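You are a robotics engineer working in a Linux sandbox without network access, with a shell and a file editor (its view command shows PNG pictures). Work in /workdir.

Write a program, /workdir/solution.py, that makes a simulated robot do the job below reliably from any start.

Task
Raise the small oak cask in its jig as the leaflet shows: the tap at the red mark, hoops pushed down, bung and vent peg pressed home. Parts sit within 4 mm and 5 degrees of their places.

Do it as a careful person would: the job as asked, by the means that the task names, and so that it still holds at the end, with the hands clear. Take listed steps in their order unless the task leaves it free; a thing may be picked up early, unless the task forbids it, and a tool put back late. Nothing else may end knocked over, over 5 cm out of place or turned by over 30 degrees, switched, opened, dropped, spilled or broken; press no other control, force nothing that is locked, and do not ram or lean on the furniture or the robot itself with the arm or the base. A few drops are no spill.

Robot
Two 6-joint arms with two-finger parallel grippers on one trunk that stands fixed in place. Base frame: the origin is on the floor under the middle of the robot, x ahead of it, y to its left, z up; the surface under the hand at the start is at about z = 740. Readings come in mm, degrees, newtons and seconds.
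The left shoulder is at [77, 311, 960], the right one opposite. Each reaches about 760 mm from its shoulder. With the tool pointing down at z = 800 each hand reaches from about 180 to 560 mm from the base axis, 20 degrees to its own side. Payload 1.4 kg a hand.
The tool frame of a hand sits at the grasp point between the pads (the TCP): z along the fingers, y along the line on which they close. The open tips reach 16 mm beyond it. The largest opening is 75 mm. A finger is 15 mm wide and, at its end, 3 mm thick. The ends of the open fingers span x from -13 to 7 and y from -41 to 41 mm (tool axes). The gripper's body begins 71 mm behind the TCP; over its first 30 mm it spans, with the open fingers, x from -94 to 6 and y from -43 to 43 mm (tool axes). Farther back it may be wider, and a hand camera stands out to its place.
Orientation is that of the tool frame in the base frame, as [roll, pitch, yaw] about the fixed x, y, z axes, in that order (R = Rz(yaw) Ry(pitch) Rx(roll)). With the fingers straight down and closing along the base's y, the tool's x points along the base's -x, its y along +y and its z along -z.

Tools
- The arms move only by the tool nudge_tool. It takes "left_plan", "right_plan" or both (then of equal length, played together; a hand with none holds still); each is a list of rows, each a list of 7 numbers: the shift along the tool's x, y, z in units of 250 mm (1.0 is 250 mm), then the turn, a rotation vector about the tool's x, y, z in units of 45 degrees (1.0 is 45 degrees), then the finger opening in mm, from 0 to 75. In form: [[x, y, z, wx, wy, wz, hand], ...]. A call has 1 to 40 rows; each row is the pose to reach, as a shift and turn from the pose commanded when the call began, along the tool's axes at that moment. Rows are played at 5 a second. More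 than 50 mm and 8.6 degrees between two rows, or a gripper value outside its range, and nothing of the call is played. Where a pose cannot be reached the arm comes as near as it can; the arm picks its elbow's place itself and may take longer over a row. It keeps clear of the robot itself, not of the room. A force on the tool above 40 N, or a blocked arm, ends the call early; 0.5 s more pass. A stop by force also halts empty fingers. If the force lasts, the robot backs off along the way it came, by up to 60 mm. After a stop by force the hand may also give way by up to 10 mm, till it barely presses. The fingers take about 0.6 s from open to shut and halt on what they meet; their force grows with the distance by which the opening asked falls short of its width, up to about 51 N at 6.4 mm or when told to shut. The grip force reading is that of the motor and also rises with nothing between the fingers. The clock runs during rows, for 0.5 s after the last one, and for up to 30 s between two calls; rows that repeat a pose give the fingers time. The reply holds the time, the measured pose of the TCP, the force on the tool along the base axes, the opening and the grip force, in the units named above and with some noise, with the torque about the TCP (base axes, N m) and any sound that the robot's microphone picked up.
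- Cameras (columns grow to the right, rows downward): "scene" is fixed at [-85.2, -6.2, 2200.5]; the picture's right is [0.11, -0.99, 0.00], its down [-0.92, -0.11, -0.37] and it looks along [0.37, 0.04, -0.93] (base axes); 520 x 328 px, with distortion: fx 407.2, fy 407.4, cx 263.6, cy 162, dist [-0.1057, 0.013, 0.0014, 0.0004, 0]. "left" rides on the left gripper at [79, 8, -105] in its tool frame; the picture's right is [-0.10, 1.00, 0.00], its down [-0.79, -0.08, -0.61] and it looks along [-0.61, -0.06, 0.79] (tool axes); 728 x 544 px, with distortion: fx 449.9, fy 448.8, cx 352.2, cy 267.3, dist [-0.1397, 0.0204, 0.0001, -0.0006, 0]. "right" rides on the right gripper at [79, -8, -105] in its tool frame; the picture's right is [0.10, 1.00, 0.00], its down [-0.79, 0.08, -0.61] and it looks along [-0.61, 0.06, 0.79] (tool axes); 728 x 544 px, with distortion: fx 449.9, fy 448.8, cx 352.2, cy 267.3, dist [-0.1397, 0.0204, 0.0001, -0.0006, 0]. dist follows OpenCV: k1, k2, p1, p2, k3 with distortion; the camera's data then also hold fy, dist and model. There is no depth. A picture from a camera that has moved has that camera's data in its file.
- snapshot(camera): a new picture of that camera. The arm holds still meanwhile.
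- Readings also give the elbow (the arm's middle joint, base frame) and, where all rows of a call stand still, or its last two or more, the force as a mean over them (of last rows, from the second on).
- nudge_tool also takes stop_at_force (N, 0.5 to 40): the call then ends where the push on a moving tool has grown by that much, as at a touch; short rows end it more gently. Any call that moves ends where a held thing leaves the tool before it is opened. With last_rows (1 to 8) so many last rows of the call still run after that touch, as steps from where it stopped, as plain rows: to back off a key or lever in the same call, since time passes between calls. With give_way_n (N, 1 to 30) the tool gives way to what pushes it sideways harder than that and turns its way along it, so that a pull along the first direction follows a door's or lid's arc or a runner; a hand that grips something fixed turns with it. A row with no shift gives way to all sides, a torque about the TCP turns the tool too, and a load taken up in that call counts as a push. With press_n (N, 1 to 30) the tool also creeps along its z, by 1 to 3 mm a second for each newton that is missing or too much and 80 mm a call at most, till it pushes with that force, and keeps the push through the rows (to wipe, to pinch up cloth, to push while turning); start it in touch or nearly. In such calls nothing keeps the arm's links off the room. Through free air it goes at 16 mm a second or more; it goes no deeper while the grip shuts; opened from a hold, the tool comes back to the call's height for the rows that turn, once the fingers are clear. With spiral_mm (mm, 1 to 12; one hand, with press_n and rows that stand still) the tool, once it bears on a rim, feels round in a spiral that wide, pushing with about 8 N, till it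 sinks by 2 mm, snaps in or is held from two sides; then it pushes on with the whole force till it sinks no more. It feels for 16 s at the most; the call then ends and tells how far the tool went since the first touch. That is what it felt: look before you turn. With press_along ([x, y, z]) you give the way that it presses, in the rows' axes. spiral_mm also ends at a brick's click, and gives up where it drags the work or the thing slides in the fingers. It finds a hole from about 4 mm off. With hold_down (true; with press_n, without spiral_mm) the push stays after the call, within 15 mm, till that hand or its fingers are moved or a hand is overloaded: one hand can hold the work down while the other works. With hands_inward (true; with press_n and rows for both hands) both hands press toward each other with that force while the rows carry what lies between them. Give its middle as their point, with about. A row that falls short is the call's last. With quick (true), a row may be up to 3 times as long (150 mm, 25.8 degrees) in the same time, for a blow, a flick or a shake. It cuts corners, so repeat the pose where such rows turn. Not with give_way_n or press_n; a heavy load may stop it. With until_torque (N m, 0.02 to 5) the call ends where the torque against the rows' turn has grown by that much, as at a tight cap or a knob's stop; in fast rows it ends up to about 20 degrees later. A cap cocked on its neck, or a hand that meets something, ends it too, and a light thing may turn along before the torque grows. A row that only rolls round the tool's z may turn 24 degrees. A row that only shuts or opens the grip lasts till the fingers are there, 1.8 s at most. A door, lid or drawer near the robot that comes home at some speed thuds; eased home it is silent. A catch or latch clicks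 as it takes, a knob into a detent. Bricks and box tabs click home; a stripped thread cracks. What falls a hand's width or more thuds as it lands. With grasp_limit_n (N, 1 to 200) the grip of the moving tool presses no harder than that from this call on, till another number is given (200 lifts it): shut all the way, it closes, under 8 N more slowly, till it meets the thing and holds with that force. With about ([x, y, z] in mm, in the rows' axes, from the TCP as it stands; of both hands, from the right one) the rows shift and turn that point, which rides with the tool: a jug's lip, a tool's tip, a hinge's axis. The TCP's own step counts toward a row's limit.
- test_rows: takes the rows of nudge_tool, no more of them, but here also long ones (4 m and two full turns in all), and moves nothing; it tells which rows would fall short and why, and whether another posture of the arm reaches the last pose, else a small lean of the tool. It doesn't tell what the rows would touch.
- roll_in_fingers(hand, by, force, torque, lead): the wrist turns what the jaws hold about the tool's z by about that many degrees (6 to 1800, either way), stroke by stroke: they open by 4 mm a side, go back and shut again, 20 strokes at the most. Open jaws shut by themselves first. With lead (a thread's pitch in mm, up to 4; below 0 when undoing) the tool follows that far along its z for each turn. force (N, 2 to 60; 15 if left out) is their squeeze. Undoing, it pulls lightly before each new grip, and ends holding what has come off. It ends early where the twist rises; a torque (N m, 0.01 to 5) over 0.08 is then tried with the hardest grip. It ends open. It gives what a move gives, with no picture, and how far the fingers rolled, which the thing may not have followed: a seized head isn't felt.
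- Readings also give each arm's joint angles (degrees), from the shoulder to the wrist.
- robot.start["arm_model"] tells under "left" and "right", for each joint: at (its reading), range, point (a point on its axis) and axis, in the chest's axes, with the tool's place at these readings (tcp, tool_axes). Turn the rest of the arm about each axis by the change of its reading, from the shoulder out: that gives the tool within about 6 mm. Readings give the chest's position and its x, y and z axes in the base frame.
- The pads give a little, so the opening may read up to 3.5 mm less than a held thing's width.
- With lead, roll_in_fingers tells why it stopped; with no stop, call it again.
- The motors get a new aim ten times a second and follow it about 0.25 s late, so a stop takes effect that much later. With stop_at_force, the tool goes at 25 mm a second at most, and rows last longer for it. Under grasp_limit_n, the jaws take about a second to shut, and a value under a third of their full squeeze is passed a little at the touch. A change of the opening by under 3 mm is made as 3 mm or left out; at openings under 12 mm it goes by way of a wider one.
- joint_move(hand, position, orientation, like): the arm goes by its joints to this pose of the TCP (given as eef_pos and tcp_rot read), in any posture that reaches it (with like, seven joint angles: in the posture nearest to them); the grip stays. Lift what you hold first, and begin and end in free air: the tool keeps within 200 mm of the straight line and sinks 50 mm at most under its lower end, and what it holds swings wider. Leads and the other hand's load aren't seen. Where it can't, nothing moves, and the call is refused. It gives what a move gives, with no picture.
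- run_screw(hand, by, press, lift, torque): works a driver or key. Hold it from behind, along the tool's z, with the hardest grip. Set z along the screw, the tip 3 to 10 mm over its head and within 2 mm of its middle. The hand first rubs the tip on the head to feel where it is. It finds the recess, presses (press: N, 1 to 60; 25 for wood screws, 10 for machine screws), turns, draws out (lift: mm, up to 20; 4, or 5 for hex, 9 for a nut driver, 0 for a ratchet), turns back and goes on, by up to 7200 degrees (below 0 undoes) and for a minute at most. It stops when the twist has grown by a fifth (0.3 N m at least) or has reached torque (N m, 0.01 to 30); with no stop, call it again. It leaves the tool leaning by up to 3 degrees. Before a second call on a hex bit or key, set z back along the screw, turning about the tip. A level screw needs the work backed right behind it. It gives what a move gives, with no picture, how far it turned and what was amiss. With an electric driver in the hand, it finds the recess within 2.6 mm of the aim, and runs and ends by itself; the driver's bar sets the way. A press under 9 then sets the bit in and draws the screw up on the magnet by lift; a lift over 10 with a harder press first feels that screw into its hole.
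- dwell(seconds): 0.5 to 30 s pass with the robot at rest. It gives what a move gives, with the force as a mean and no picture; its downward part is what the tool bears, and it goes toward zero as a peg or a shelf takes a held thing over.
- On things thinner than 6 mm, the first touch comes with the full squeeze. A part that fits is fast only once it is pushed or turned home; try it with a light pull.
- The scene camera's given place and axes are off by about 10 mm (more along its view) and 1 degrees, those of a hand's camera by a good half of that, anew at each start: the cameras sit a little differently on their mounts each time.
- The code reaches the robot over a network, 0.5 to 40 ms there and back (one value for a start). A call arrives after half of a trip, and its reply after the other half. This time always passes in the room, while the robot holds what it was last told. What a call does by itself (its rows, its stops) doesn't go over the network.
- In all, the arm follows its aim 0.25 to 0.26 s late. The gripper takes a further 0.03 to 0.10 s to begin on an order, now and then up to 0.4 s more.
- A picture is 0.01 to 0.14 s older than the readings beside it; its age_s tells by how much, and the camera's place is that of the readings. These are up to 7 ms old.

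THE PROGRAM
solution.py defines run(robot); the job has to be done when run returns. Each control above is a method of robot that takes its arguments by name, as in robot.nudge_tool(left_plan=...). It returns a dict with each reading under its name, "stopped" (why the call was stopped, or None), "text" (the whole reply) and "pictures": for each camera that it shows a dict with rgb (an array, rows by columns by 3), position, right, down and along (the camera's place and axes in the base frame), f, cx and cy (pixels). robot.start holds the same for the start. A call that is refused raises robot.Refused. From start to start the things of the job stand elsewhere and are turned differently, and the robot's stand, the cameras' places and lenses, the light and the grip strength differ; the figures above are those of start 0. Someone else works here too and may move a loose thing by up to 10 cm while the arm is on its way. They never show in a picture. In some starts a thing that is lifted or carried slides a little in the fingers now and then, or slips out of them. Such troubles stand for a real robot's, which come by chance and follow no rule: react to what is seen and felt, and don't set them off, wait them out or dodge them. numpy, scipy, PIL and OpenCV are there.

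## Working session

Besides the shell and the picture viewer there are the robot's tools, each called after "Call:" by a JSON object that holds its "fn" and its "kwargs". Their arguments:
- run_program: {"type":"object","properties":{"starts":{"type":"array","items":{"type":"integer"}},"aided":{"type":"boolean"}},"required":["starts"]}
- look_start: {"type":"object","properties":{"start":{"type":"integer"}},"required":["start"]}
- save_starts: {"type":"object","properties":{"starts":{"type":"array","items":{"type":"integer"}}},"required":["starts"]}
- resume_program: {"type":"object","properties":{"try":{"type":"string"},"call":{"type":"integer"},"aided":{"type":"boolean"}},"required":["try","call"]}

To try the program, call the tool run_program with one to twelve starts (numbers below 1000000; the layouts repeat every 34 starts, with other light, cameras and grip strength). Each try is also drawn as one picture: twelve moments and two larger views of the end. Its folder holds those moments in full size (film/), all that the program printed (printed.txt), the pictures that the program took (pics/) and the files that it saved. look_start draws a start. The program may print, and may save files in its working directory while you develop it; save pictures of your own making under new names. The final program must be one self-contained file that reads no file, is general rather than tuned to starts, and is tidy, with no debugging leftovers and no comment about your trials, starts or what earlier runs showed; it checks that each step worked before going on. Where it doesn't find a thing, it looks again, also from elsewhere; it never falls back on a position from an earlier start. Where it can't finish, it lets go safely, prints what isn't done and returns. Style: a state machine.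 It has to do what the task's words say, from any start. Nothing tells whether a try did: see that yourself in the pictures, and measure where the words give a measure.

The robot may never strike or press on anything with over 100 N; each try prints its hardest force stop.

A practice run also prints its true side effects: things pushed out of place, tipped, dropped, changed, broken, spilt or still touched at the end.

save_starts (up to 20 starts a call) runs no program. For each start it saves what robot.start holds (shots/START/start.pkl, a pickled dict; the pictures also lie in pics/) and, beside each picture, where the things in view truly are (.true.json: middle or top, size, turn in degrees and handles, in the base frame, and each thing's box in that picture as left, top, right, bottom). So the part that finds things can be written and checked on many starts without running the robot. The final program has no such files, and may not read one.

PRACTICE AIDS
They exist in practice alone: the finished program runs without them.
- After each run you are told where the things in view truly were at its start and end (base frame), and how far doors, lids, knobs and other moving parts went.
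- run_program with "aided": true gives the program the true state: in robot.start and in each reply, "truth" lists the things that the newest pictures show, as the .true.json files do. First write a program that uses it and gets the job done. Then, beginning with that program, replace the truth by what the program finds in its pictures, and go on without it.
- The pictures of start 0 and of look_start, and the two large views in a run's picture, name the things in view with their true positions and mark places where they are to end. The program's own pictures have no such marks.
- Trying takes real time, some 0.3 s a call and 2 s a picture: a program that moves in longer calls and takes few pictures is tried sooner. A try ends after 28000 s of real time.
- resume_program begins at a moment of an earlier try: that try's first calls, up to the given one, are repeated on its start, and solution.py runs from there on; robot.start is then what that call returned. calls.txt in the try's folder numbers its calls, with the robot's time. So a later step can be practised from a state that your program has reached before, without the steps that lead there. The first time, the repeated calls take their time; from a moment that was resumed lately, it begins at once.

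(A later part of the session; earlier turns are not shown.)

```bash
cd /workdir; cat dev/src/40_sight.py dev/src/60_cell.py
```

```text
# ---------------------------------------------------------------- sight

class View:
    """One picture, and the pose of the camera that took it."""

    def __init__(self, picture, at, hand=None):
        self.rgb = picture["rgb"]
        self.pose, self.hand, self.astray = at, hand, False
        self.focal = np.array([picture["f"], picture.get("fy", picture["f"])], np.float32)
        self.centre = np.array([picture["cx"], picture["cy"]], np.float32)
        self.lens = [float(k) for k in picture.get("dist", [0] * 5)]
        self.size = np.array([self.rgb.shape[1], self.rgb.shape[0] * (0.79 if hand else 1)])
        self.covered = np.zeros(self.rgb.shape[:2], np.uint8)

    @lru_cache(4)
    def light(self):
        """The picture in linear light, and its logarithm."""
        linear = cv2.GaussianBlur(cv2.LUT(self.rgb, np.float32(np.linspace(0, 1, 256) ** 2.2)), (0, 0), 0.7)
        return linear, cv2.log(255 * cv2.pow(linear, 1 / 2.2) + 8)

    def cover(self, blocks):
        """Marks the pixels that convex blocks hide, each given by its corners."""
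        for corners in blocks:
            outline = cv2.convexHull(self.project(corners).astype(np.int32))
            cv2.fillConvexPoly(self.covered, outline, 1)
            cv2.polylines(self.covered, [outline], True, 1, 8)

    def pixels(self, points):
        """Where points given in the camera's frame appear."""
        depth = np.maximum(points[..., 2], 1.0)
        x, y = points[..., 0] / depth, points[..., 1] / depth
        r = np.minimum(x * x + y * y, 2.0)
        k1, k2, p1, p2, k3 = self.lens
        gain = 1 + r * (k1 + r * (k2 + r * k3))
        bent = [x * gain + 2 * p1 * x * y + p2 * (r + 2 * x * x), y * gain + p1 * (r + 2 * y * y) + 2 * p2 * x * y]
        return np.stack(bent, -1) * self.focal + self.centre

    def project(self, points):
        return self.pixels(apply(inv(self.pose), points))

    def inside(self, pixels, border=5):
        return ((pixels > border) & (pixels < self.size - border)).all(-1)

    @lru_cache(32)
    def materials(self):
        """How likely each material is at each pixel (0 to 255); a hand camera's picture is halved for this."""
        tones = self.light()[1] @ TO_TONES.astype(np.float32)
        pixels, shown = self.shows(np.stack(grid(np.arange(230, 740, 9), np.arange(-480, 560, 9), [TABLE]), -1))
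        bare = sample(tones, pixels[None, shown if shown.sum() > 50 else slice(None)])[0]
        common = np.median(bare, 0)
        for _ in range(3):
            common = np.median(bare[np.argsort(norm((bare - common) * [0.2, 1, 1]))[:len(bare) // 2]], 0)
        tones = (cv2.pyrDown(tones) if self.hand else tones) - common
        odds = []
        for kind, tone in enumerate(np.float32(TONES)):
            away = tones - tone
            away[..., 0] -= np.clip(away[..., 0], 0.2 * (kind == KIND["table"]), TOP_LIGHT)
            odds.append(cv2.pow(1 + (away * away) @ np.float32([0.2, 0.055, 0.07]) ** -2 / 6, -5))
        return np.uint8(255 * np.array(odds) / (sum(odds) + 0.003))

    def chance(self, kinds, pixels):
        """How likely it is that the pixels show one of some materials."""
        return sample(self.materials()[kinds].sum(0, np.float32), pixels / (2 if self.hand else 1)) / 255

    def shows(self, points):
        """Pixels of points, and which of them lie in the picture and clear of the fingers."""
        seen = apply(inv(self.pose), points)
        pixels = self.pixels(seen)
        shown = self.inside(pixels) & (norm(seen[..., :2]) < 1.3 * seen[..., 2])
        return pixels, shown & (sample(self.covered, pixels.reshape(-1, pixels.shape[-2], 2)).reshape(shown.shape) == 0)

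    @lru_cache(3)
    def slopes(self, blur):
        """Steps of log colour to the right and downward, at a scale of so many pixels."""
        soft = cv2.GaussianBlur(self.light()[1], (0, 0), blur)
        return [cv2.Sobel(soft, -1, dx, 1 - dx, ksize=1, scale=1.25 * np.hypot(blur, 1.5)) for dx in (1, 0)]


def sample(image, pixels):
    pixels = np.ascontiguousarray(pixels, np.float32)
    return cv2.remap(image, pixels, None, cv2.INTER_LINEAR, borderMode=cv2.BORDER_REPLICATE)


def cast(scene, eye, rays):
    """Depth, material and normal of what each ray meets first, the table included."""
    depth = np.where(rays[:, 2] < -1e-3, (TABLE - eye[2]) / np.minimum(rays[:, 2], -1e-3), 1e4)
    beyond = off_table(eye + rays * depth[:, None])
    kind, normal = np.where(beyond, KIND["unknown"], KIND["table"]), np.tile(UP, (len(rays), 1))
    for body in scene:
        R = body.pose[:3, :3]
        t, material, facing = body.shape.cast(apply(inv(body.pose), eye), rays @ R)
        closer = t < depth
        depth[closer], kind[closer], normal[closer] = t[closer], material[closer], facing[closer] @ R.T
    return depth, kind, normal


def expect(view, body, scene, most=420):
    """The edges of a body that should show in a view, each with the colour step to look for."""
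    to_camera = inv(view.pose) @ body.pose
    points, along = body.shape.outline(inv(to_camera)[:3, 3])
    seen, along = apply(to_camera, points), along @ to_camera[:3, :3].T
    across = np.cross(unit(seen), along)
    keep = np.flatnonzero((seen[:, 2] > 40) & view.inside(view.pixels(seen)) & (norm(across) > 0.25))
    keep = keep[np.linspace(0, len(keep) - 1, min(len(keep), 2 * most)).astype(int)]
    points, seen, along, across = points[keep], seen[keep], along[keep], unit(across[keep])
    reach = norm(seen)
    probes = unit(seen) + np.multiply.outer(np.array([0.4, -0.4, 2.2, -2.2]) / view.focal[0], across)
    depth, kind, normal = cast(scene, view.pose[:3, 3], unit(probes).reshape(-1, 3) @ view.pose[:3, :3].T)
    depth, kind, normal = depth.reshape(4, -1), kind.reshape(4, -1), normal.reshape(4, -1, 3)
    shown = np.abs(np.minimum(depth[0], depth[1]) - reach) < 2.5
    differs = (kind[0] != kind[1]) | (np.abs(depth[0] - depth[1]) > 4) | ((normal[0] * normal[1]).sum(1) < 0.8)
    vague = kind == KIND["unknown"]
    clean = (kind[:2] == kind[2:]).all(0) & (depth > reach + np.where(vague, 25, -12)).all(0)
    colour = COLOURS[kind] + TOP_LIGHT * normal[..., 2:]
    step = (colour[0] + colour[2] - colour[1] - colour[3]) / 2
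    light = step.mean(1, keepdims=True)
    probe = unit((step - light) / 0.08 ** 2 + light / 0.33 ** 2)
    signed = ((kind[0] != kind[1]) | (np.abs(light[:, 0]) > 0.17)) & ~vague.any(0)
    probe[~signed] = unit([1, 1, 1])
    pixels = view.pixels(seen)
    tangent = unit(view.pixels(seen + along) - pixels)
    normal = np.c_[-tangent[:, 1], tangent[:, 0]]
    normal *= np.sign(((view.pixels(seen + across) - pixels) * normal).sum(1))[:, None]
    keep = np.flatnonzero(shown & differs & clean)
    keep = keep[np.linspace(0, len(keep) - 1, min(len(keep), most)).astype(int)]
    return SimpleNamespace(
        view=view, body=body, points=points[keep], pixels=pixels[keep], normal=normal[keep], probe=probe[keep],
        size=np.clip((step * probe).sum(1) * signed, 0.25, 0.6)[keep], signed=signed[keep], firm=(kind[0] != kind[1])[keep])


def measure(edges, reach):
    """Adds to expected edges the four likeliest offsets (pixels along their normals) and their strengths."""
    count = len(edges.points)
    steps = np.arange(-reach - 1, reach + 2)
    tangent = edges.normal[:, ::-1] * [-1, 1]
    at = (edges.pixels[:, None, None] + edges.normal[:, None, None] * steps[:, None, None]
          + tangent[:, None, None] * np.linspace(-2.4, 2.4, 5)[:, None]).reshape(count, -1, 2)
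    linear, log = [sample(image, at).reshape(count, -1, 5, 3).mean(2) for image in edges.view.light()]
    response = ((log[:, 2:] - log[:, :-2]) * edges.probe[:, None]).sum(2) / (0.3 * edges.size[:, None])
    response = np.where(edges.signed[:, None], response, np.abs(response))
    peak = np.where((response == ndimage.maximum_filter1d(response, 3, axis=1)) & (response > 0.3), response, 0)
    peak[:, [0, -1]] = 0
    rows, best = np.arange(count)[:, None], np.argsort(-peak, axis=1)[:, :4]
    edges.strength = np.minimum(peak[rows, best], 1) ** 1.5 * np.where(edges.firm, 1, 0.6)[:, None]
    best = np.clip(best, 2, 2 * reach - 2)
    change = (linear[:, 2:] - linear[:, :-2]) / (linear.mean(1, keepdims=True) + 1e-3)
    curve = np.stack([(change[rows, best + k] * change[rows, best]).sum(2) for k in range(-2, 3)], -1)
    top = curve[..., 1:4].argmax(-1) + 1
    a, b, c = [np.take_along_axis(curve, (top + k)[..., None], -1)[..., 0] for k in (-1, 0, 1)]
    edges.offset = best + top - 2 - reach + np.clip(0.5 * (c - a) / np.maximum(2 * b - a - c, 1e-9), -0.7, 0.7)
    return edges


class Loose:
    """Lets the pose of a body or a view vary: by so many mm and degrees (one sigma) in a pivot frame."""

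    def __init__(self, thing, sigma, pivot=np.eye(4), riders=()):
        self.thing, self.sigma = thing, np.asarray(sigma, float)
        self.frame = thing.pose @ pivot
        self.seats = {item: inv(self.frame) @ item.pose for item in (thing, *riders)}
        self.state, self.covariance = np.zeros(6), np.eye(6)

    def poses(self, item, states):
        return self.frame @ twist(states * self.sigma) @ self.seats[item]

    def set(self, state):
        self.state = state
        for item in self.seats:
            item.pose = self.poses(item, state)

    def moves(self, edges):
        return edges.view in self.seats or edges.body in self.seats

    def pixels(self, edges, states):
        camera, body = [self.poses(item, states) if item in self.seats else item.pose for item in (edges.view, edges.body)]
        return edges.view.pixels(apply(inv(camera) @ body, edges.points))


def thin(edges, count):
    """The firmest edges, at most so many."""
    order = np.flatnonzero(edges.firm if edges.firm.sum() > 25 else np.ones_like(edges.firm))
    order = order[np.linspace(0, len(order) - 1, min(len(order), count)).astype(int)]
    return SimpleNamespace(**{k: v[order] if isinstance(v, np.ndarray) else v for k, v in vars(edges).items()})


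def agreement(edges, pixels, blur):
    """How well the picture shows the expected steps at each set of pixels, summed over the edges."""
    right, down = [sample(slope, pixels) for slope in edges.view.slopes(blur)]
    response = ((right * edges.normal[:, :1] + down * edges.normal[:, 1:]) * edges.probe).sum(-1) / edges.size
    response = np.where(edges.signed, response, 0.5 * np.abs(response))
    return (np.clip(response, -0.2, 0.8) * edges.view.inside(pixels, 2)).sum(-1)


def close_in(loose, expected):
    """Coarse step: draws poses from the prior and closes in on those that suit the pictures best."""
    expected = [thin(e, max(30, 130 // len(expected))) for e in expected]
    rng = np.random.default_rng(0)
    states = np.r_[[loose.state], rng.normal(size=(2500, 6)) * 1.2]
    for blur, spread in ((5.0, 0.3), (3.0, 0.15), (2.0, 0.07), (1.5, 0.0)):
        score = sum(agreement(e, loose.pixels(e, states), blur) for e in expected) - 0.25 * (states ** 2).sum(1)
        best = states[np.argsort(-score)[:30]]
        states = np.r_[best, best[(rng.random(1200) ** 2 * 30).astype(int)] + spread * rng.normal(size=(1200, 6))]
    loose.set(best[0])


def shares(residual, strength, scale):
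    weight = strength * np.exp(-0.5 * (residual / scale) ** 2)
    return weight / (weight.sum(1, keepdims=True) + 0.12)


def fit(views, bodies, scene, loose, coarse=()):
    """Moves the loose things until the edges of the bodies lie on the edges in the pictures.

    scene(view) lists all that the view may show. Returns for each body the share of its edges against other
    materials that were found, their number, and the share found of the fainter edges within it.
    """
    def expected(wanted=lambda view, body: True):
        pairs = [(view, body) for view in views for body in bodies if wanted(view, body)]
        return [e for e in (expect(view, body, scene(view)) for view, body in pairs) if len(e.points) > 3]

    for k, item in enumerate(coarse):
        unsure = [thing for later in coarse[k + 1:] for thing in later.seats]
        edges = expected(lambda view, body: (body in item.seats) != (view in item.seats) and body not in unsure)
        if edges:
            close_in(item, edges)
    nudges = np.r_[np.zeros((1, 6)), 1e-3 * np.eye(6)]
    size = 6 * len(loose)
    for reach, scales in ((11, (5, 4, 3, 2.5)), (6, (2, 1.5, 1.2, 1.2, 1.2))):
        marks = [measure(e, reach) for e in expected()]
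        for scale in scales:
            A, b = np.eye(size), -np.concatenate([np.zeros(0)] + [item.state for item in loose])
            for e in marks:
                J = np.zeros((len(e.points), size))
                for k, item in enumerate(loose):
                    if item.moves(e):
                        moved = item.pixels(e, item.state + nudges)
                        J[:, 6 * k:6 * k + 6] = 1e3 * ((moved[1:] - moved[0]) * e.normal).sum(-1).T
                now = ((e.view.project(apply(e.body.pose, e.points)) - e.pixels) * e.normal).sum(1)
                residual = e.offset - now[:, None]
                e.found = shares(residual, e.strength, scale)
                weight = e.found / (0.8 * scale ** 2)
                A += (J.T * weight.sum(1)) @ J
                b += J.T @ (weight * residual).sum(1)
            covariance = inv(A)
            for k, item in enumerate(loose):
                part = slice(6 * k, 6 * k + 6)
                item.set(item.state + (1.3 if scale > 1.2 else 1) * covariance[part] @ b)
                item.covariance = covariance[part, part] * np.outer(item.sigma, item.sigma)
    result = {}
    for body in bodies:
        found, firm = np.hstack([np.zeros((2, 0))] + [[e.found.sum(1), e.firm] for e in marks if e.body is body])
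        share, faint, overall = [(found * part).sum() / (0.88 * part.sum() + 2) for part in (firm, 1 - firm, 1 + 0 * firm)]
        result[body] = SimpleNamespace(share=share, faint=faint, overall=overall, count=int(firm.sum()))
    return result


def mosaic(views, x, y, z, kinds):
    """Maps at height z of how likely some materials are, and of how well each place was seen."""
    points = np.stack(grid(x, y, [TABLE + z]), -1).reshape(len(x), len(y), 3)
    likely, weight = np.zeros((len(kinds), len(x), len(y))), np.full((len(x), len(y)), 1e-3)
    for view in views:
        pixels, shown = view.shows(points)
        steep = shown * unit(view.pose[:3, 3] - points)[..., 2] ** 3
        likely += [steep * view.chance(WOODS if kind in WOODS else [kind], pixels) for kind in kinds]
        weight += steep
    return np.float32(likely / weight), weight


def candidates(views, shape, yaws, middle, reach, count, rest=np.eye(4), step=2.5):
    """The likeliest poses of a shape that rests on the table in a given way, from the colours in the views."""
    x, y = [np.arange(c - r, c + r, step) for c, r in zip(middle, reach)]
    corners = apply(rest, shape.corners)
    _, width, height = np.ptp(corners, axis=0)
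    kinds = sorted({*shape.kinds, *(tube[4] for tube in shape.tubes)} - {KIND["unknown"]})
    likely, weight = mosaic(views, x, y, corners[:, 2].min() + 0.6 * height, kinds + [KIND["oak"]])
    hidden = np.float32(np.where(weight < 0.01, 0.35, 0.5 * likely[-1]))
    size = int((norm(corners[:, :2]).max() + 0.5 * height + 14) / step)
    down = np.stack(grid(*[np.arange(-size, size + 1) * step] * 2, [-1e4]), -1)
    scores = []
    for yaw in yaws:
        back = inv(turn(2, yaw) @ rest)
        depth, kind, _ = [a.reshape(2 * size + 1, -1) for a in shape.cast(apply(back, UP * 1e4), unit(down) @ back[:3, :3].T)]
        solid = np.isfinite(depth)
        gap = ndimage.distance_transform_edt(~solid) * step
        around = np.minimum(gap / (0.5 * height), 1) * (gap < 0.5 * height + 12)
        score = 0
        for material, alike in zip(kinds, likely):
            on = solid & (kind == material)
            inside, outside = [cv2.filter2D(image, -1, np.float32(part / max(part.sum(), 1)), borderType=cv2.BORDER_CONSTANT)
                               for image, part in ((alike + hidden, on), (alike, around))]
            score = score + (inside - outside) * (1 if on.sum() > 0.1 * solid.sum() else 0.3)
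        scores.append(score)
    scores, found = np.array(scores), []
    while len(found) < count and scores.max() > 0.12:
        k, i, j = np.unravel_index(scores.argmax(), scores.shape)
        found.append((on_table(x[i], y[j], yaws[k]) @ rest, scores[k, i, j]))
        scores[:, np.hypot(x[:, None] - x[i], y - y[j]) < max(12, 0.3 * width)] = 0
    return found


class Cell:
    """The two arms, their cameras, and what is known of the things on the table."""

    def __init__(self, robot):
        self.robot = robot
        self.bodies = {}
        self.jig_free, self.snapped, self.refound = True, False, None
        self.leaflet = Body("leaflet", Shape().box(0, 200, -170, 430, -20, 330, "unknown", False), on_table(738, 0) @ turn(1, 14))
        self.fences = [self.leaflet, fence(0, 1200, -1200, -575, 0, 930), fence(-300, 168, -600, 600, 0, 880),
                       fence(-300, 120, -340, 340, 0, 990), fence(-300, 95, -160, 160, 0, 1700)]
        self.arms = {hand: Arm(self, hand) for hand in HANDS}

    def other(self, arm):
        return self.arms[HANDS[arm.hand == "left"]]

    def nearest(self, spot):
        """The arm whose base is nearer to a spot."""
        return min(self.arms.values(), key=lambda arm: norm(arm.kinematics.base[:2] - spot[:2]))

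    def add(self, name, shape, at):
        self.bodies[name] = Body(name, shape, at)
        return self.bodies[name]

    def staves(self):
        return [body for body in self.bodies.values() if body.shape in (STAVE, TAP_STAVE)]

    def group(self, stand):
        """A stand and all that sits in it."""
        return [body for body in self.bodies.values() if stand is not None and stand in (body, body.stand)]

    @contextmanager
    def without(self, *bodies):
        """Leaves bodies out of the known things for a while."""
        kept = self.bodies
        self.bodies = {name: body for name, body in kept.items() if body not in bodies}
        try:
            yield
        finally:
            self.bodies = kept

    @contextmanager
    def wary(self):
        """Keeps the arms above anything that may stand on the table unknown."""
        self.fences.append(fence(150, 900, -700, 800, 700, 912))
        try:
            yield
        finally:
            self.fences.pop()

    def note(self, reply):
        self.snapped = self.snapped or "snap" in reply["text"].partition("heard")[2]
        for arm in self.arms.values():
            arm.read(reply)
        return reply

    def gaps(self, points, radii, skip=(), floor=TABLE):
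        """Least distance of each set of spheres from the table and the things on it."""
        flat, sizes = points.reshape(-1, 3), np.broadcast_to(radii, points.shape[:-1]).ravel()
        gap = np.minimum(flat[:, 2] - sizes - floor, 80)
        for body in [*self.bodies.values(), *self.fences]:
            if body not in skip:
                box = apply(body.pose, body.shape.corners)
                near = np.flatnonzero(((flat > box.min(0) - 90) & (flat < box.max(0) + 90)).all(1))
                if len(near):
                    gap[near] = np.minimum(gap[near], body.shape.distance(apply(inv(body.pose), flat[near]), sizes[near]))
        return gap.reshape(points.shape[:-1]).min(-1)

    # looking

    def view_of(self, arm, picture):
        view = View(picture, arm.tool() @ arm.calibration.mount(), arm.hand)
        view.q, view.fingers = arm.q.copy(), hand_shape(round(arm.width, 1))
        view.blockers = self.other(arm).bodies()
        view.cover(apply(arm.tool(), view.fingers.corners[:64].reshape(8, 8, 3)))
        return view

    def look(self, arm):
        self.note(self.robot.dwell(seconds=0.5))
        return self.view_of(arm, self.robot.snapshot(camera=arm.hand)["pictures"][arm.hand])

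    def own_hand(self, view):
        return Body("hand", view.fingers, view.pose @ inv(self.arms[view.hand].calibration.mount()))

    def scene(self, view):
        return [*self.bodies.values(), *view.blockers, self.own_hand(view), self.leaflet]

    def renew(self, views):
        """Gives earlier views the camera poses of the present calibration."""
        for view in views:
            calibration = self.arms[view.hand].calibration
            view.pose = calibration.tool(view.q) @ calibration.mount()

    def viewpoints(self, arm, target, distance, elevation, count=6000, row=140):
        """Free postures from which the arm's camera has the target near the given row of its picture."""
        rng = np.random.default_rng(len(self.bodies))
        azimuth = heading(target - arm.kinematics.base) + rng.uniform(-110, 110, count)
        cameras = (shift(*target) @ turn(2, azimuth) @ turn(1, 90 + rng.uniform(*elevation, count))
                   @ shift(0, 0, -rng.uniform(*distance, count)) @ turn(2, rng.uniform(-180, 180, count))
                   @ turn(0, -np.degrees(np.arctan((267 - row) / 450))))
        q, room = arm.solve(cameras @ inv(arm.calibration.mount()))
        q = q[room > 7][:300]
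        return q[arm.gaps(q, skip=[self.other(arm)]) > 22] if len(q) else q

    def visible(self, arm, q, points, skip):
        """For each posture and point, whether the arm's camera would see the point."""
        mount = arm.calibration.mount()
        cameras = arm.tool(q) @ mount
        seen = apply(inv(cameras), points)
        x, y = seen[..., 0] / seen[..., 2], seen[..., 1] / seen[..., 2]
        shown = (seen[..., 2] > 60) & (np.abs(x) < 0.78) & (y > -0.58) & (y < 0.33)
        rays = unit(seen).reshape(-1, 3) @ mount[:3, :3].T
        shown &= np.isinf(hand_shape(round(arm.opening)).cast(mount[:3, 3], rays)[0]).reshape(x.shape)
        tall = [body for body in self.bodies.values() if body not in skip and body.shape.half[2] > 20] + self.other(arm).bodies()
        for k, point in enumerate(points):
            shown[:, k] &= cast(tall, point, unit(cameras[:, :3, 3] - point))[0] > norm(seen[:, k])
        return shown

    def park(self, arm):
        """Takes the arm out of the other's way, to its own side."""
        side = 1 if arm.hand == "left" else -1
        arm.local = np.eye(4)
        arm.travel(np.r_[18.0 * side, arm.FOLDED], opening=None if arm.held else 75)

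    # calibration

    def sight_fingers(self, view):
        calibration = self.arms[view.hand].calibration
        hand, kept = self.own_hand(view), view.pose
        view.pose = hand.pose @ calibration.nominal
        loose = Loose(view, 1.3 * calibration.SIGMA[6:12])
        result = fit([view], [hand], lambda view: [hand, *self.bodies.values()], [loose], [loose])[hand]
        if result.share > 0.6:
            calibration.mounts.append((inv(hand.pose) @ view.pose, weight_of(loose.covariance, [0.2] * 3 + [0.1] * 3)))
        view.pose = kept

    def sight_jig(self, view):
        """Finds the jig in a view without trusting the camera's pose; returns where it appears to stand."""
        calibration = self.arms[view.hand].calibration
        known = self.bodies.get("jig")
        middle, reach = (known.pose[:2, 3], (170, 170)) if known else ((560, 50), (330, 420))
        yaws = heading(known.pose[:, 0]) + np.arange(-9, 10, 3) if known else np.arange(-180, 180, 6)
        for at, _ in candidates([view], JIG, yaws, middle, reach, 1, step=2.5 if known else 4.0):
            jig, kept = Body("jig", JIG, at), view.pose
            sight = apply(inv(at), view.pose[:3, 3])
            line = turn(2, heading(sight)) @ turn(1, np.degrees(np.arccos(unit(sight)[2])))
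            things = [jig, *view.blockers, *(body for body in self.bodies.values() if body is not known)]
            loose = Loose(view, [5, 5, 18, 3, 3, 3], inv(view.pose) @ at @ shift(0, 0, 14) @ line)
            fit([view], [jig], lambda view: [*things, self.own_hand(view)], [loose], [loose])
            loose = Loose(view, [12, 12, 12, 3, 3, 3])
            result = fit([view], [jig], lambda view: [*things, self.own_hand(view)], [loose])[jig]
            place, view.pose = inv(at) @ view.pose, kept
            if result.share > 0.7 and result.faint > 0.45 and result.count > 40:
                calibration.sightings.append((view.q, place, weight_of(loose.covariance, [0.5] * 3 + [0.08] * 3)))
                return at
        return None

    def calibrate(self, arm, distance, count):
        """Looks at the jig from postures that differ as much as they can from those used so far."""
        jig, views = self.bodies["jig"], []
        options = self.viewpoints(arm, jig.pose[:3, 3] + 20 * UP, distance, (40, 88))
        options = options[arm.gaps(options) > 22]
        options = options[self.visible(arm, options, apply(jig.pose, JIG.skin()[:24]), [jig]).mean(1) > 0.75]
        chosen, spread = [], np.array([0.5, 1, 1, 1.3, 1.3, 0.6])
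        used = [q for q, _, _ in arm.calibration.sightings] or [arm.q]
        while len(chosen) < min(count, len(options)):
            chosen.append(options[cdist(options * spread, np.array(used + chosen) * spread).min(1).argmax()])
        while chosen:
            try:
                arm.travel(chosen.pop(int(np.argmin(norm((chosen - arm.q) * arm.LEVER)))))
            except NoWay:
                continue
            views.append(self.look(arm))
            if len(arm.calibration.mounts) < 5:
                self.sight_fingers(views[-1])
            self.sight_jig(views[-1])
            jig.pose = arm.calibration.update(jig.pose, np.array([30, 30, 5]) * self.jig_free)
        return views
```

```bash
cd /workdir; cat > dev/t75.py <<'E'
import cv2,glob,os,sys,numpy as np
d='/workdir/runs/%s'%sys.argv[1]
files=sorted([f for f in glob.glob(d+'/pics/*.png') if not os.path.basename(f).startswith('000')],key=lambda f:int(os.path.basename(f).split('_')[0]))
snaps=[int(l.split()[0]) for l in open(d+'/calls.txt') if 'snapshot' in l]
print(len(files),len(snaps))
ims=[]
for n in map(int,sys.argv[2:]):
    f=files[snaps.index(n)]; print(n,f); im=cv2.imread(f); cv2.putText(im,str(n)+' '+os.path.basename(f),(5,20),0,0.6,(0,255,255),1); ims.append(im)
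while len(ims)%2: ims.append(ims[0]*0)
cv2.imwrite('/tmp/s.png',np.vstack([np.hstack(ims[i:i+2]) for i in range(0,len(ims),2)]))
E
python dev/t75.py 056_start135 570 581 588 591
```

```text
241 241
570 /workdir/runs/056_start135/pics/623_left.png
581 /workdir/runs/056_start135/pics/634_left.png
588 /workdir/runs/056_start135/pics/642_right.png
591 /workdir/runs/056_start135/pics/645_left.png
```

View /tmp/s.png

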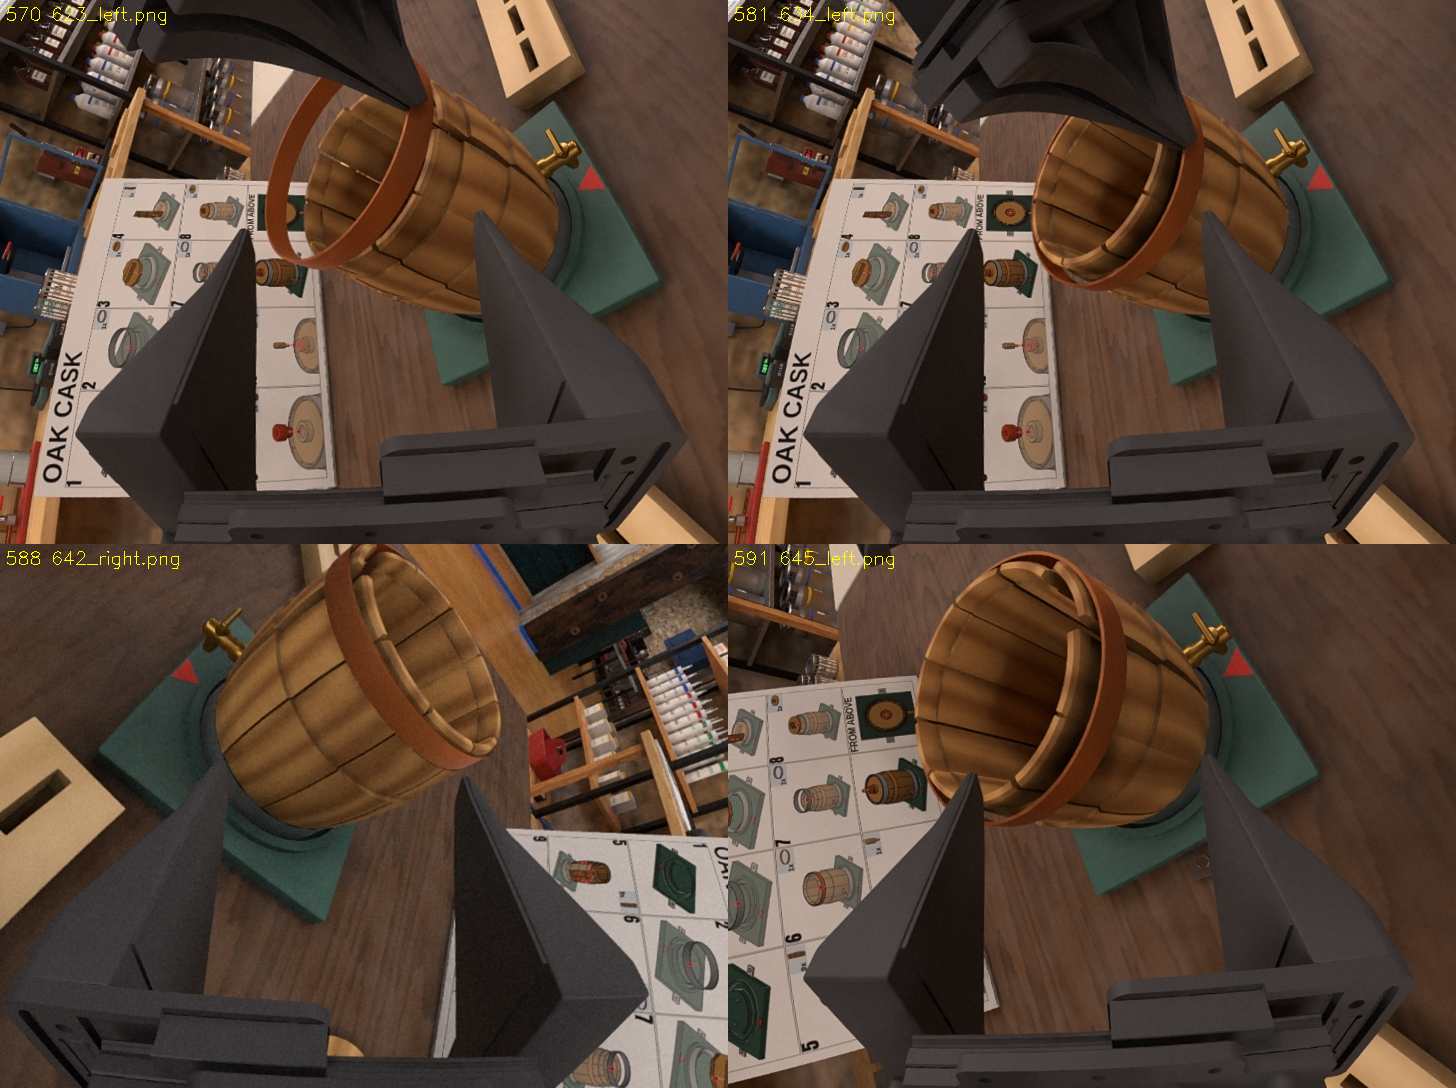

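```bash
cd /workdir; python dev/t75.py 056_start135 811 815 817 821 824 839; sed -n 808,846p runs/056_start135/calls.txt | tr '\n' ';'; cat dev/src/35_parts.py dev/src/36_parts.py
```

```text
241 241
811 /workdir/runs/056_start135/pics/870_right.png
815 /workdir/runs/056_start135/pics/874_left.png
817 /workdir/runs/056_start135/pics/876_left.png
821 /workdir/runs/056_start135/pics/881_right.png
824 /workdir/runs/056_start135/pics/884_right.png
839 /workdir/runs/056_start135/pics/899_left.png
808 1755.3 s snapshot;809 1758.2 s nudge_tool;810 1759.3 s dwell;811 1759.3 s snapshot;812 1766.4 s nudge_tool;813 1774.8 s nudge_tool;814 1775.9 s dwell;815 1775.9 s snapshot;816 1777.2 s dwell;817 1777.2 s snapshot;818 1786.6 s nudge_tool;819 1795.1 s nudge_tool;820 1796.2 s dwell;821 1796.2 s snapshot;822 1799.6 s nudge_tool;823 1800.7 s dwell;824 1800.7 s snapshot;825 1804.5 s nudge_tool;826 1807.2 s nudge_tool;827 1810.0 s nudge_tool;828 1816.3 s nudge_tool;829 1818.1 s nudge_tool;830 1819.5 s nudge_tool;831 1821.3 s nudge_tool;832 1822.5 s nudge_tool;833 1824.0 s nudge_tool;834 1825.8 s nudge_tool;835 1826.9 s nudge_tool;836 1835.7 s nudge_tool;837 1842.6 s nudge_tool;838 1843.7 s dwell;839 1843.7 s snapshot;840 1849.8 s nudge_tool;841 1850.9 s dwell;842 1850.9 s snapshot;843 1854.0 s nudge_tool;844 1855.0 s dwell;845 1855.1 s snapshot;846 1861.3 s nudge_tool;

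FINGER_FRONT = np.array([[6.3, 1.6, 15.8], [6.4, 4.06, 5.0], [6.7, 7.0, -12.9], [6.0, 18.3, -37.5], [8.0, 23.7, -57.0]])
FINGER_BACK = np.array([[-3.9, -0.3, 15.8], [-14.15, -0.3, 5.0], [-30.0, 0.6, -12.9], [-46.5, 0.8, -37.5], [-80.0, 0.6, -57.0]])


@lru_cache(60)
def hand_shape(width):
    """The gripper in its tool frame at an opening; only the finger edges that are known well are marked."""
    shape = Shape(3.0)
    for side in (1, -1):
        front, back = [(line + [0, width / 2, 0]) * [1, side, 1] for line in (FINGER_FRONT, FINGER_BACK)]
        inner, outer = front.copy(), back.copy()
        inner[:, 1] = side * width / 2
        outer[:, 1] += side * np.array([1.9, 3.5, 4.5, 8.0, 20.0])
        for k in range(4):
            shape.block(np.concatenate([line[k:k + 2] for line in (front, back, inner, outer)]), "hand", False)
            shape.line(front[k], front[k + 1])
            if k < 3 and width > 45:
                shape.line(back[k], back[k + 1])
        shape.line(front[0], inner[0] - [0, side * 0.2, 0])
    shape.box(-96, 8, -45, 45, -86, -57, "unknown", False)
    return shape.box(-80, -10, -35, 35, -240, -86, "unknown", False)


def stave_shape(tap):
    """A stave in the cask's frame: it stands on z = 0 with its round face toward +x."""
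    shape, half = Shape(4.5), np.radians(17.85)

    def section(z, outer):
        a = np.linspace(-half, half, 7)
        return np.r_[np.c_[outer * np.cos(a), outer * np.sin(a), np.full(7, z)],
                     [(52.8, side * 52.8 * np.tan(half), z) for side in (1, -1)]]

    for run in STAVE_RUNS:
        for lower, upper in zip(run, run[1:]):
            shape.block(np.r_[section(*lower), section(*upper)], "oak")
    angles = np.linspace(-half, half, 5)
    for pair in zip(angles, angles[1:]):
        shape.block([(r * np.cos(a), r * np.sin(a), z) for a in pair for r, z in STAVE_RIM], "oak")
    for box in TAP if tap else ():
        shape.box(*box, "brass", False)
    return shape


STAVE_RUNS = [[(0, 62.4), (20.5, 62.4)], [(20.5, 64), (42, 68.1), (62, 70.1), (91.8, 70.1)],
              [(91.8, 67.6), (107, 67.2), (130, 65)], [(130, 62.5), (142, 62.3)]]
STAVE_RIM = [(62.3, 142), (62, 146), (60.6, 150), (57, 150), (56.5, 142)]
TAP = [(66, 97, -7.5, 7.5, 34, 50), (83, 93, -4.5, 4.5, 27, 36), (84, 92, -15, 15, 50, 59)]
STAVE, TAP_STAVE = stave_shape(False), stave_shape(True)
FOOT = np.array([57.6, 0.0, 0.0])
JIG = (Shape().box(-95, 90, -90, 90, 0, 14, "jig").tube(68.3, 75.3, 13, 22, "jig")
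       .prism(ring(55.4, 0, 10, 18), 13, 28, "jig").prism([(-93.7, -12.3), (-93.7, 12.3), (-76.5, 0)], 14.7, 15, "mark"))
IRON = Shape().tube(62.7, 64.85, 0, 20, "iron")
COPPER = Shape().tube(67.8, 69.3, 0, 16, "copper")
BOTTOM = Shape().prism(ring(55.3, 0, 10), 0, 8.3, "lid").box(-40, 40, -8, 8, 1, 22, "lid")
HEAD = Shape(6.0).tube(10.3, 55.7, 0, 8, "lid").tube(10.3, 18.8, 1, 21, "lid")
BUNG = Shape(3.0).tube(4.1, 14.6, 13, 28, "rubber").tube(4.1, 10, 0, 13.5, "rubber")
PEG = Shape(2.5).tube(0, 6.7, 12.8, 36.8, "pine").tube(0, 3, 2, 13.3, "pine")
RACK = Shape().box(-135.5, 135.5, -27, 37.1, 0, 26.2, "pine")
TRAY = Shape(5.0).box(-50, 50, -22, 22, 0, 19.4, "pine")
SOCKETS = [shift(52 * k, 1, 6) @ turn(2, -90) @ turn(1, 1.0) @ shift(-61, 0, 0) for k in range(-2, 3)]
TRAY_SEATS = {"bung": shift(-25.5, 0, 7), "peg": shift(24, 0, 7)}
WEIGHTS = {STAVE: 0.45, TAP_STAVE: 0.6, IRON: 1.2, COPPER: 0.85, BOTTOM: 0.55, HEAD: 0.55, BUNG: 0.1, PEG: 0.0}


def resting(shape, roll, pitch):
    """The pose of a shape that is rolled about its z, tipped over, and laid on the plane z = 0."""
    turned = turn(1, -pitch) @ turn(2, roll) @ shift(*-shape.middle)
    return shift(0, 0, -apply(turned, shape.corners)[:, 2].min()) @ turned


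FALLEN = {STAVE: [(0, 90), (180, 90), (108, 90), (-108, 90)], TAP_STAVE: [(0, 90), (180, 110), (85, 90), (-85, 90)],
          BUNG: [(0, 0), (0, 90)], PEG: [(0, 0), (0, 90)]}
```

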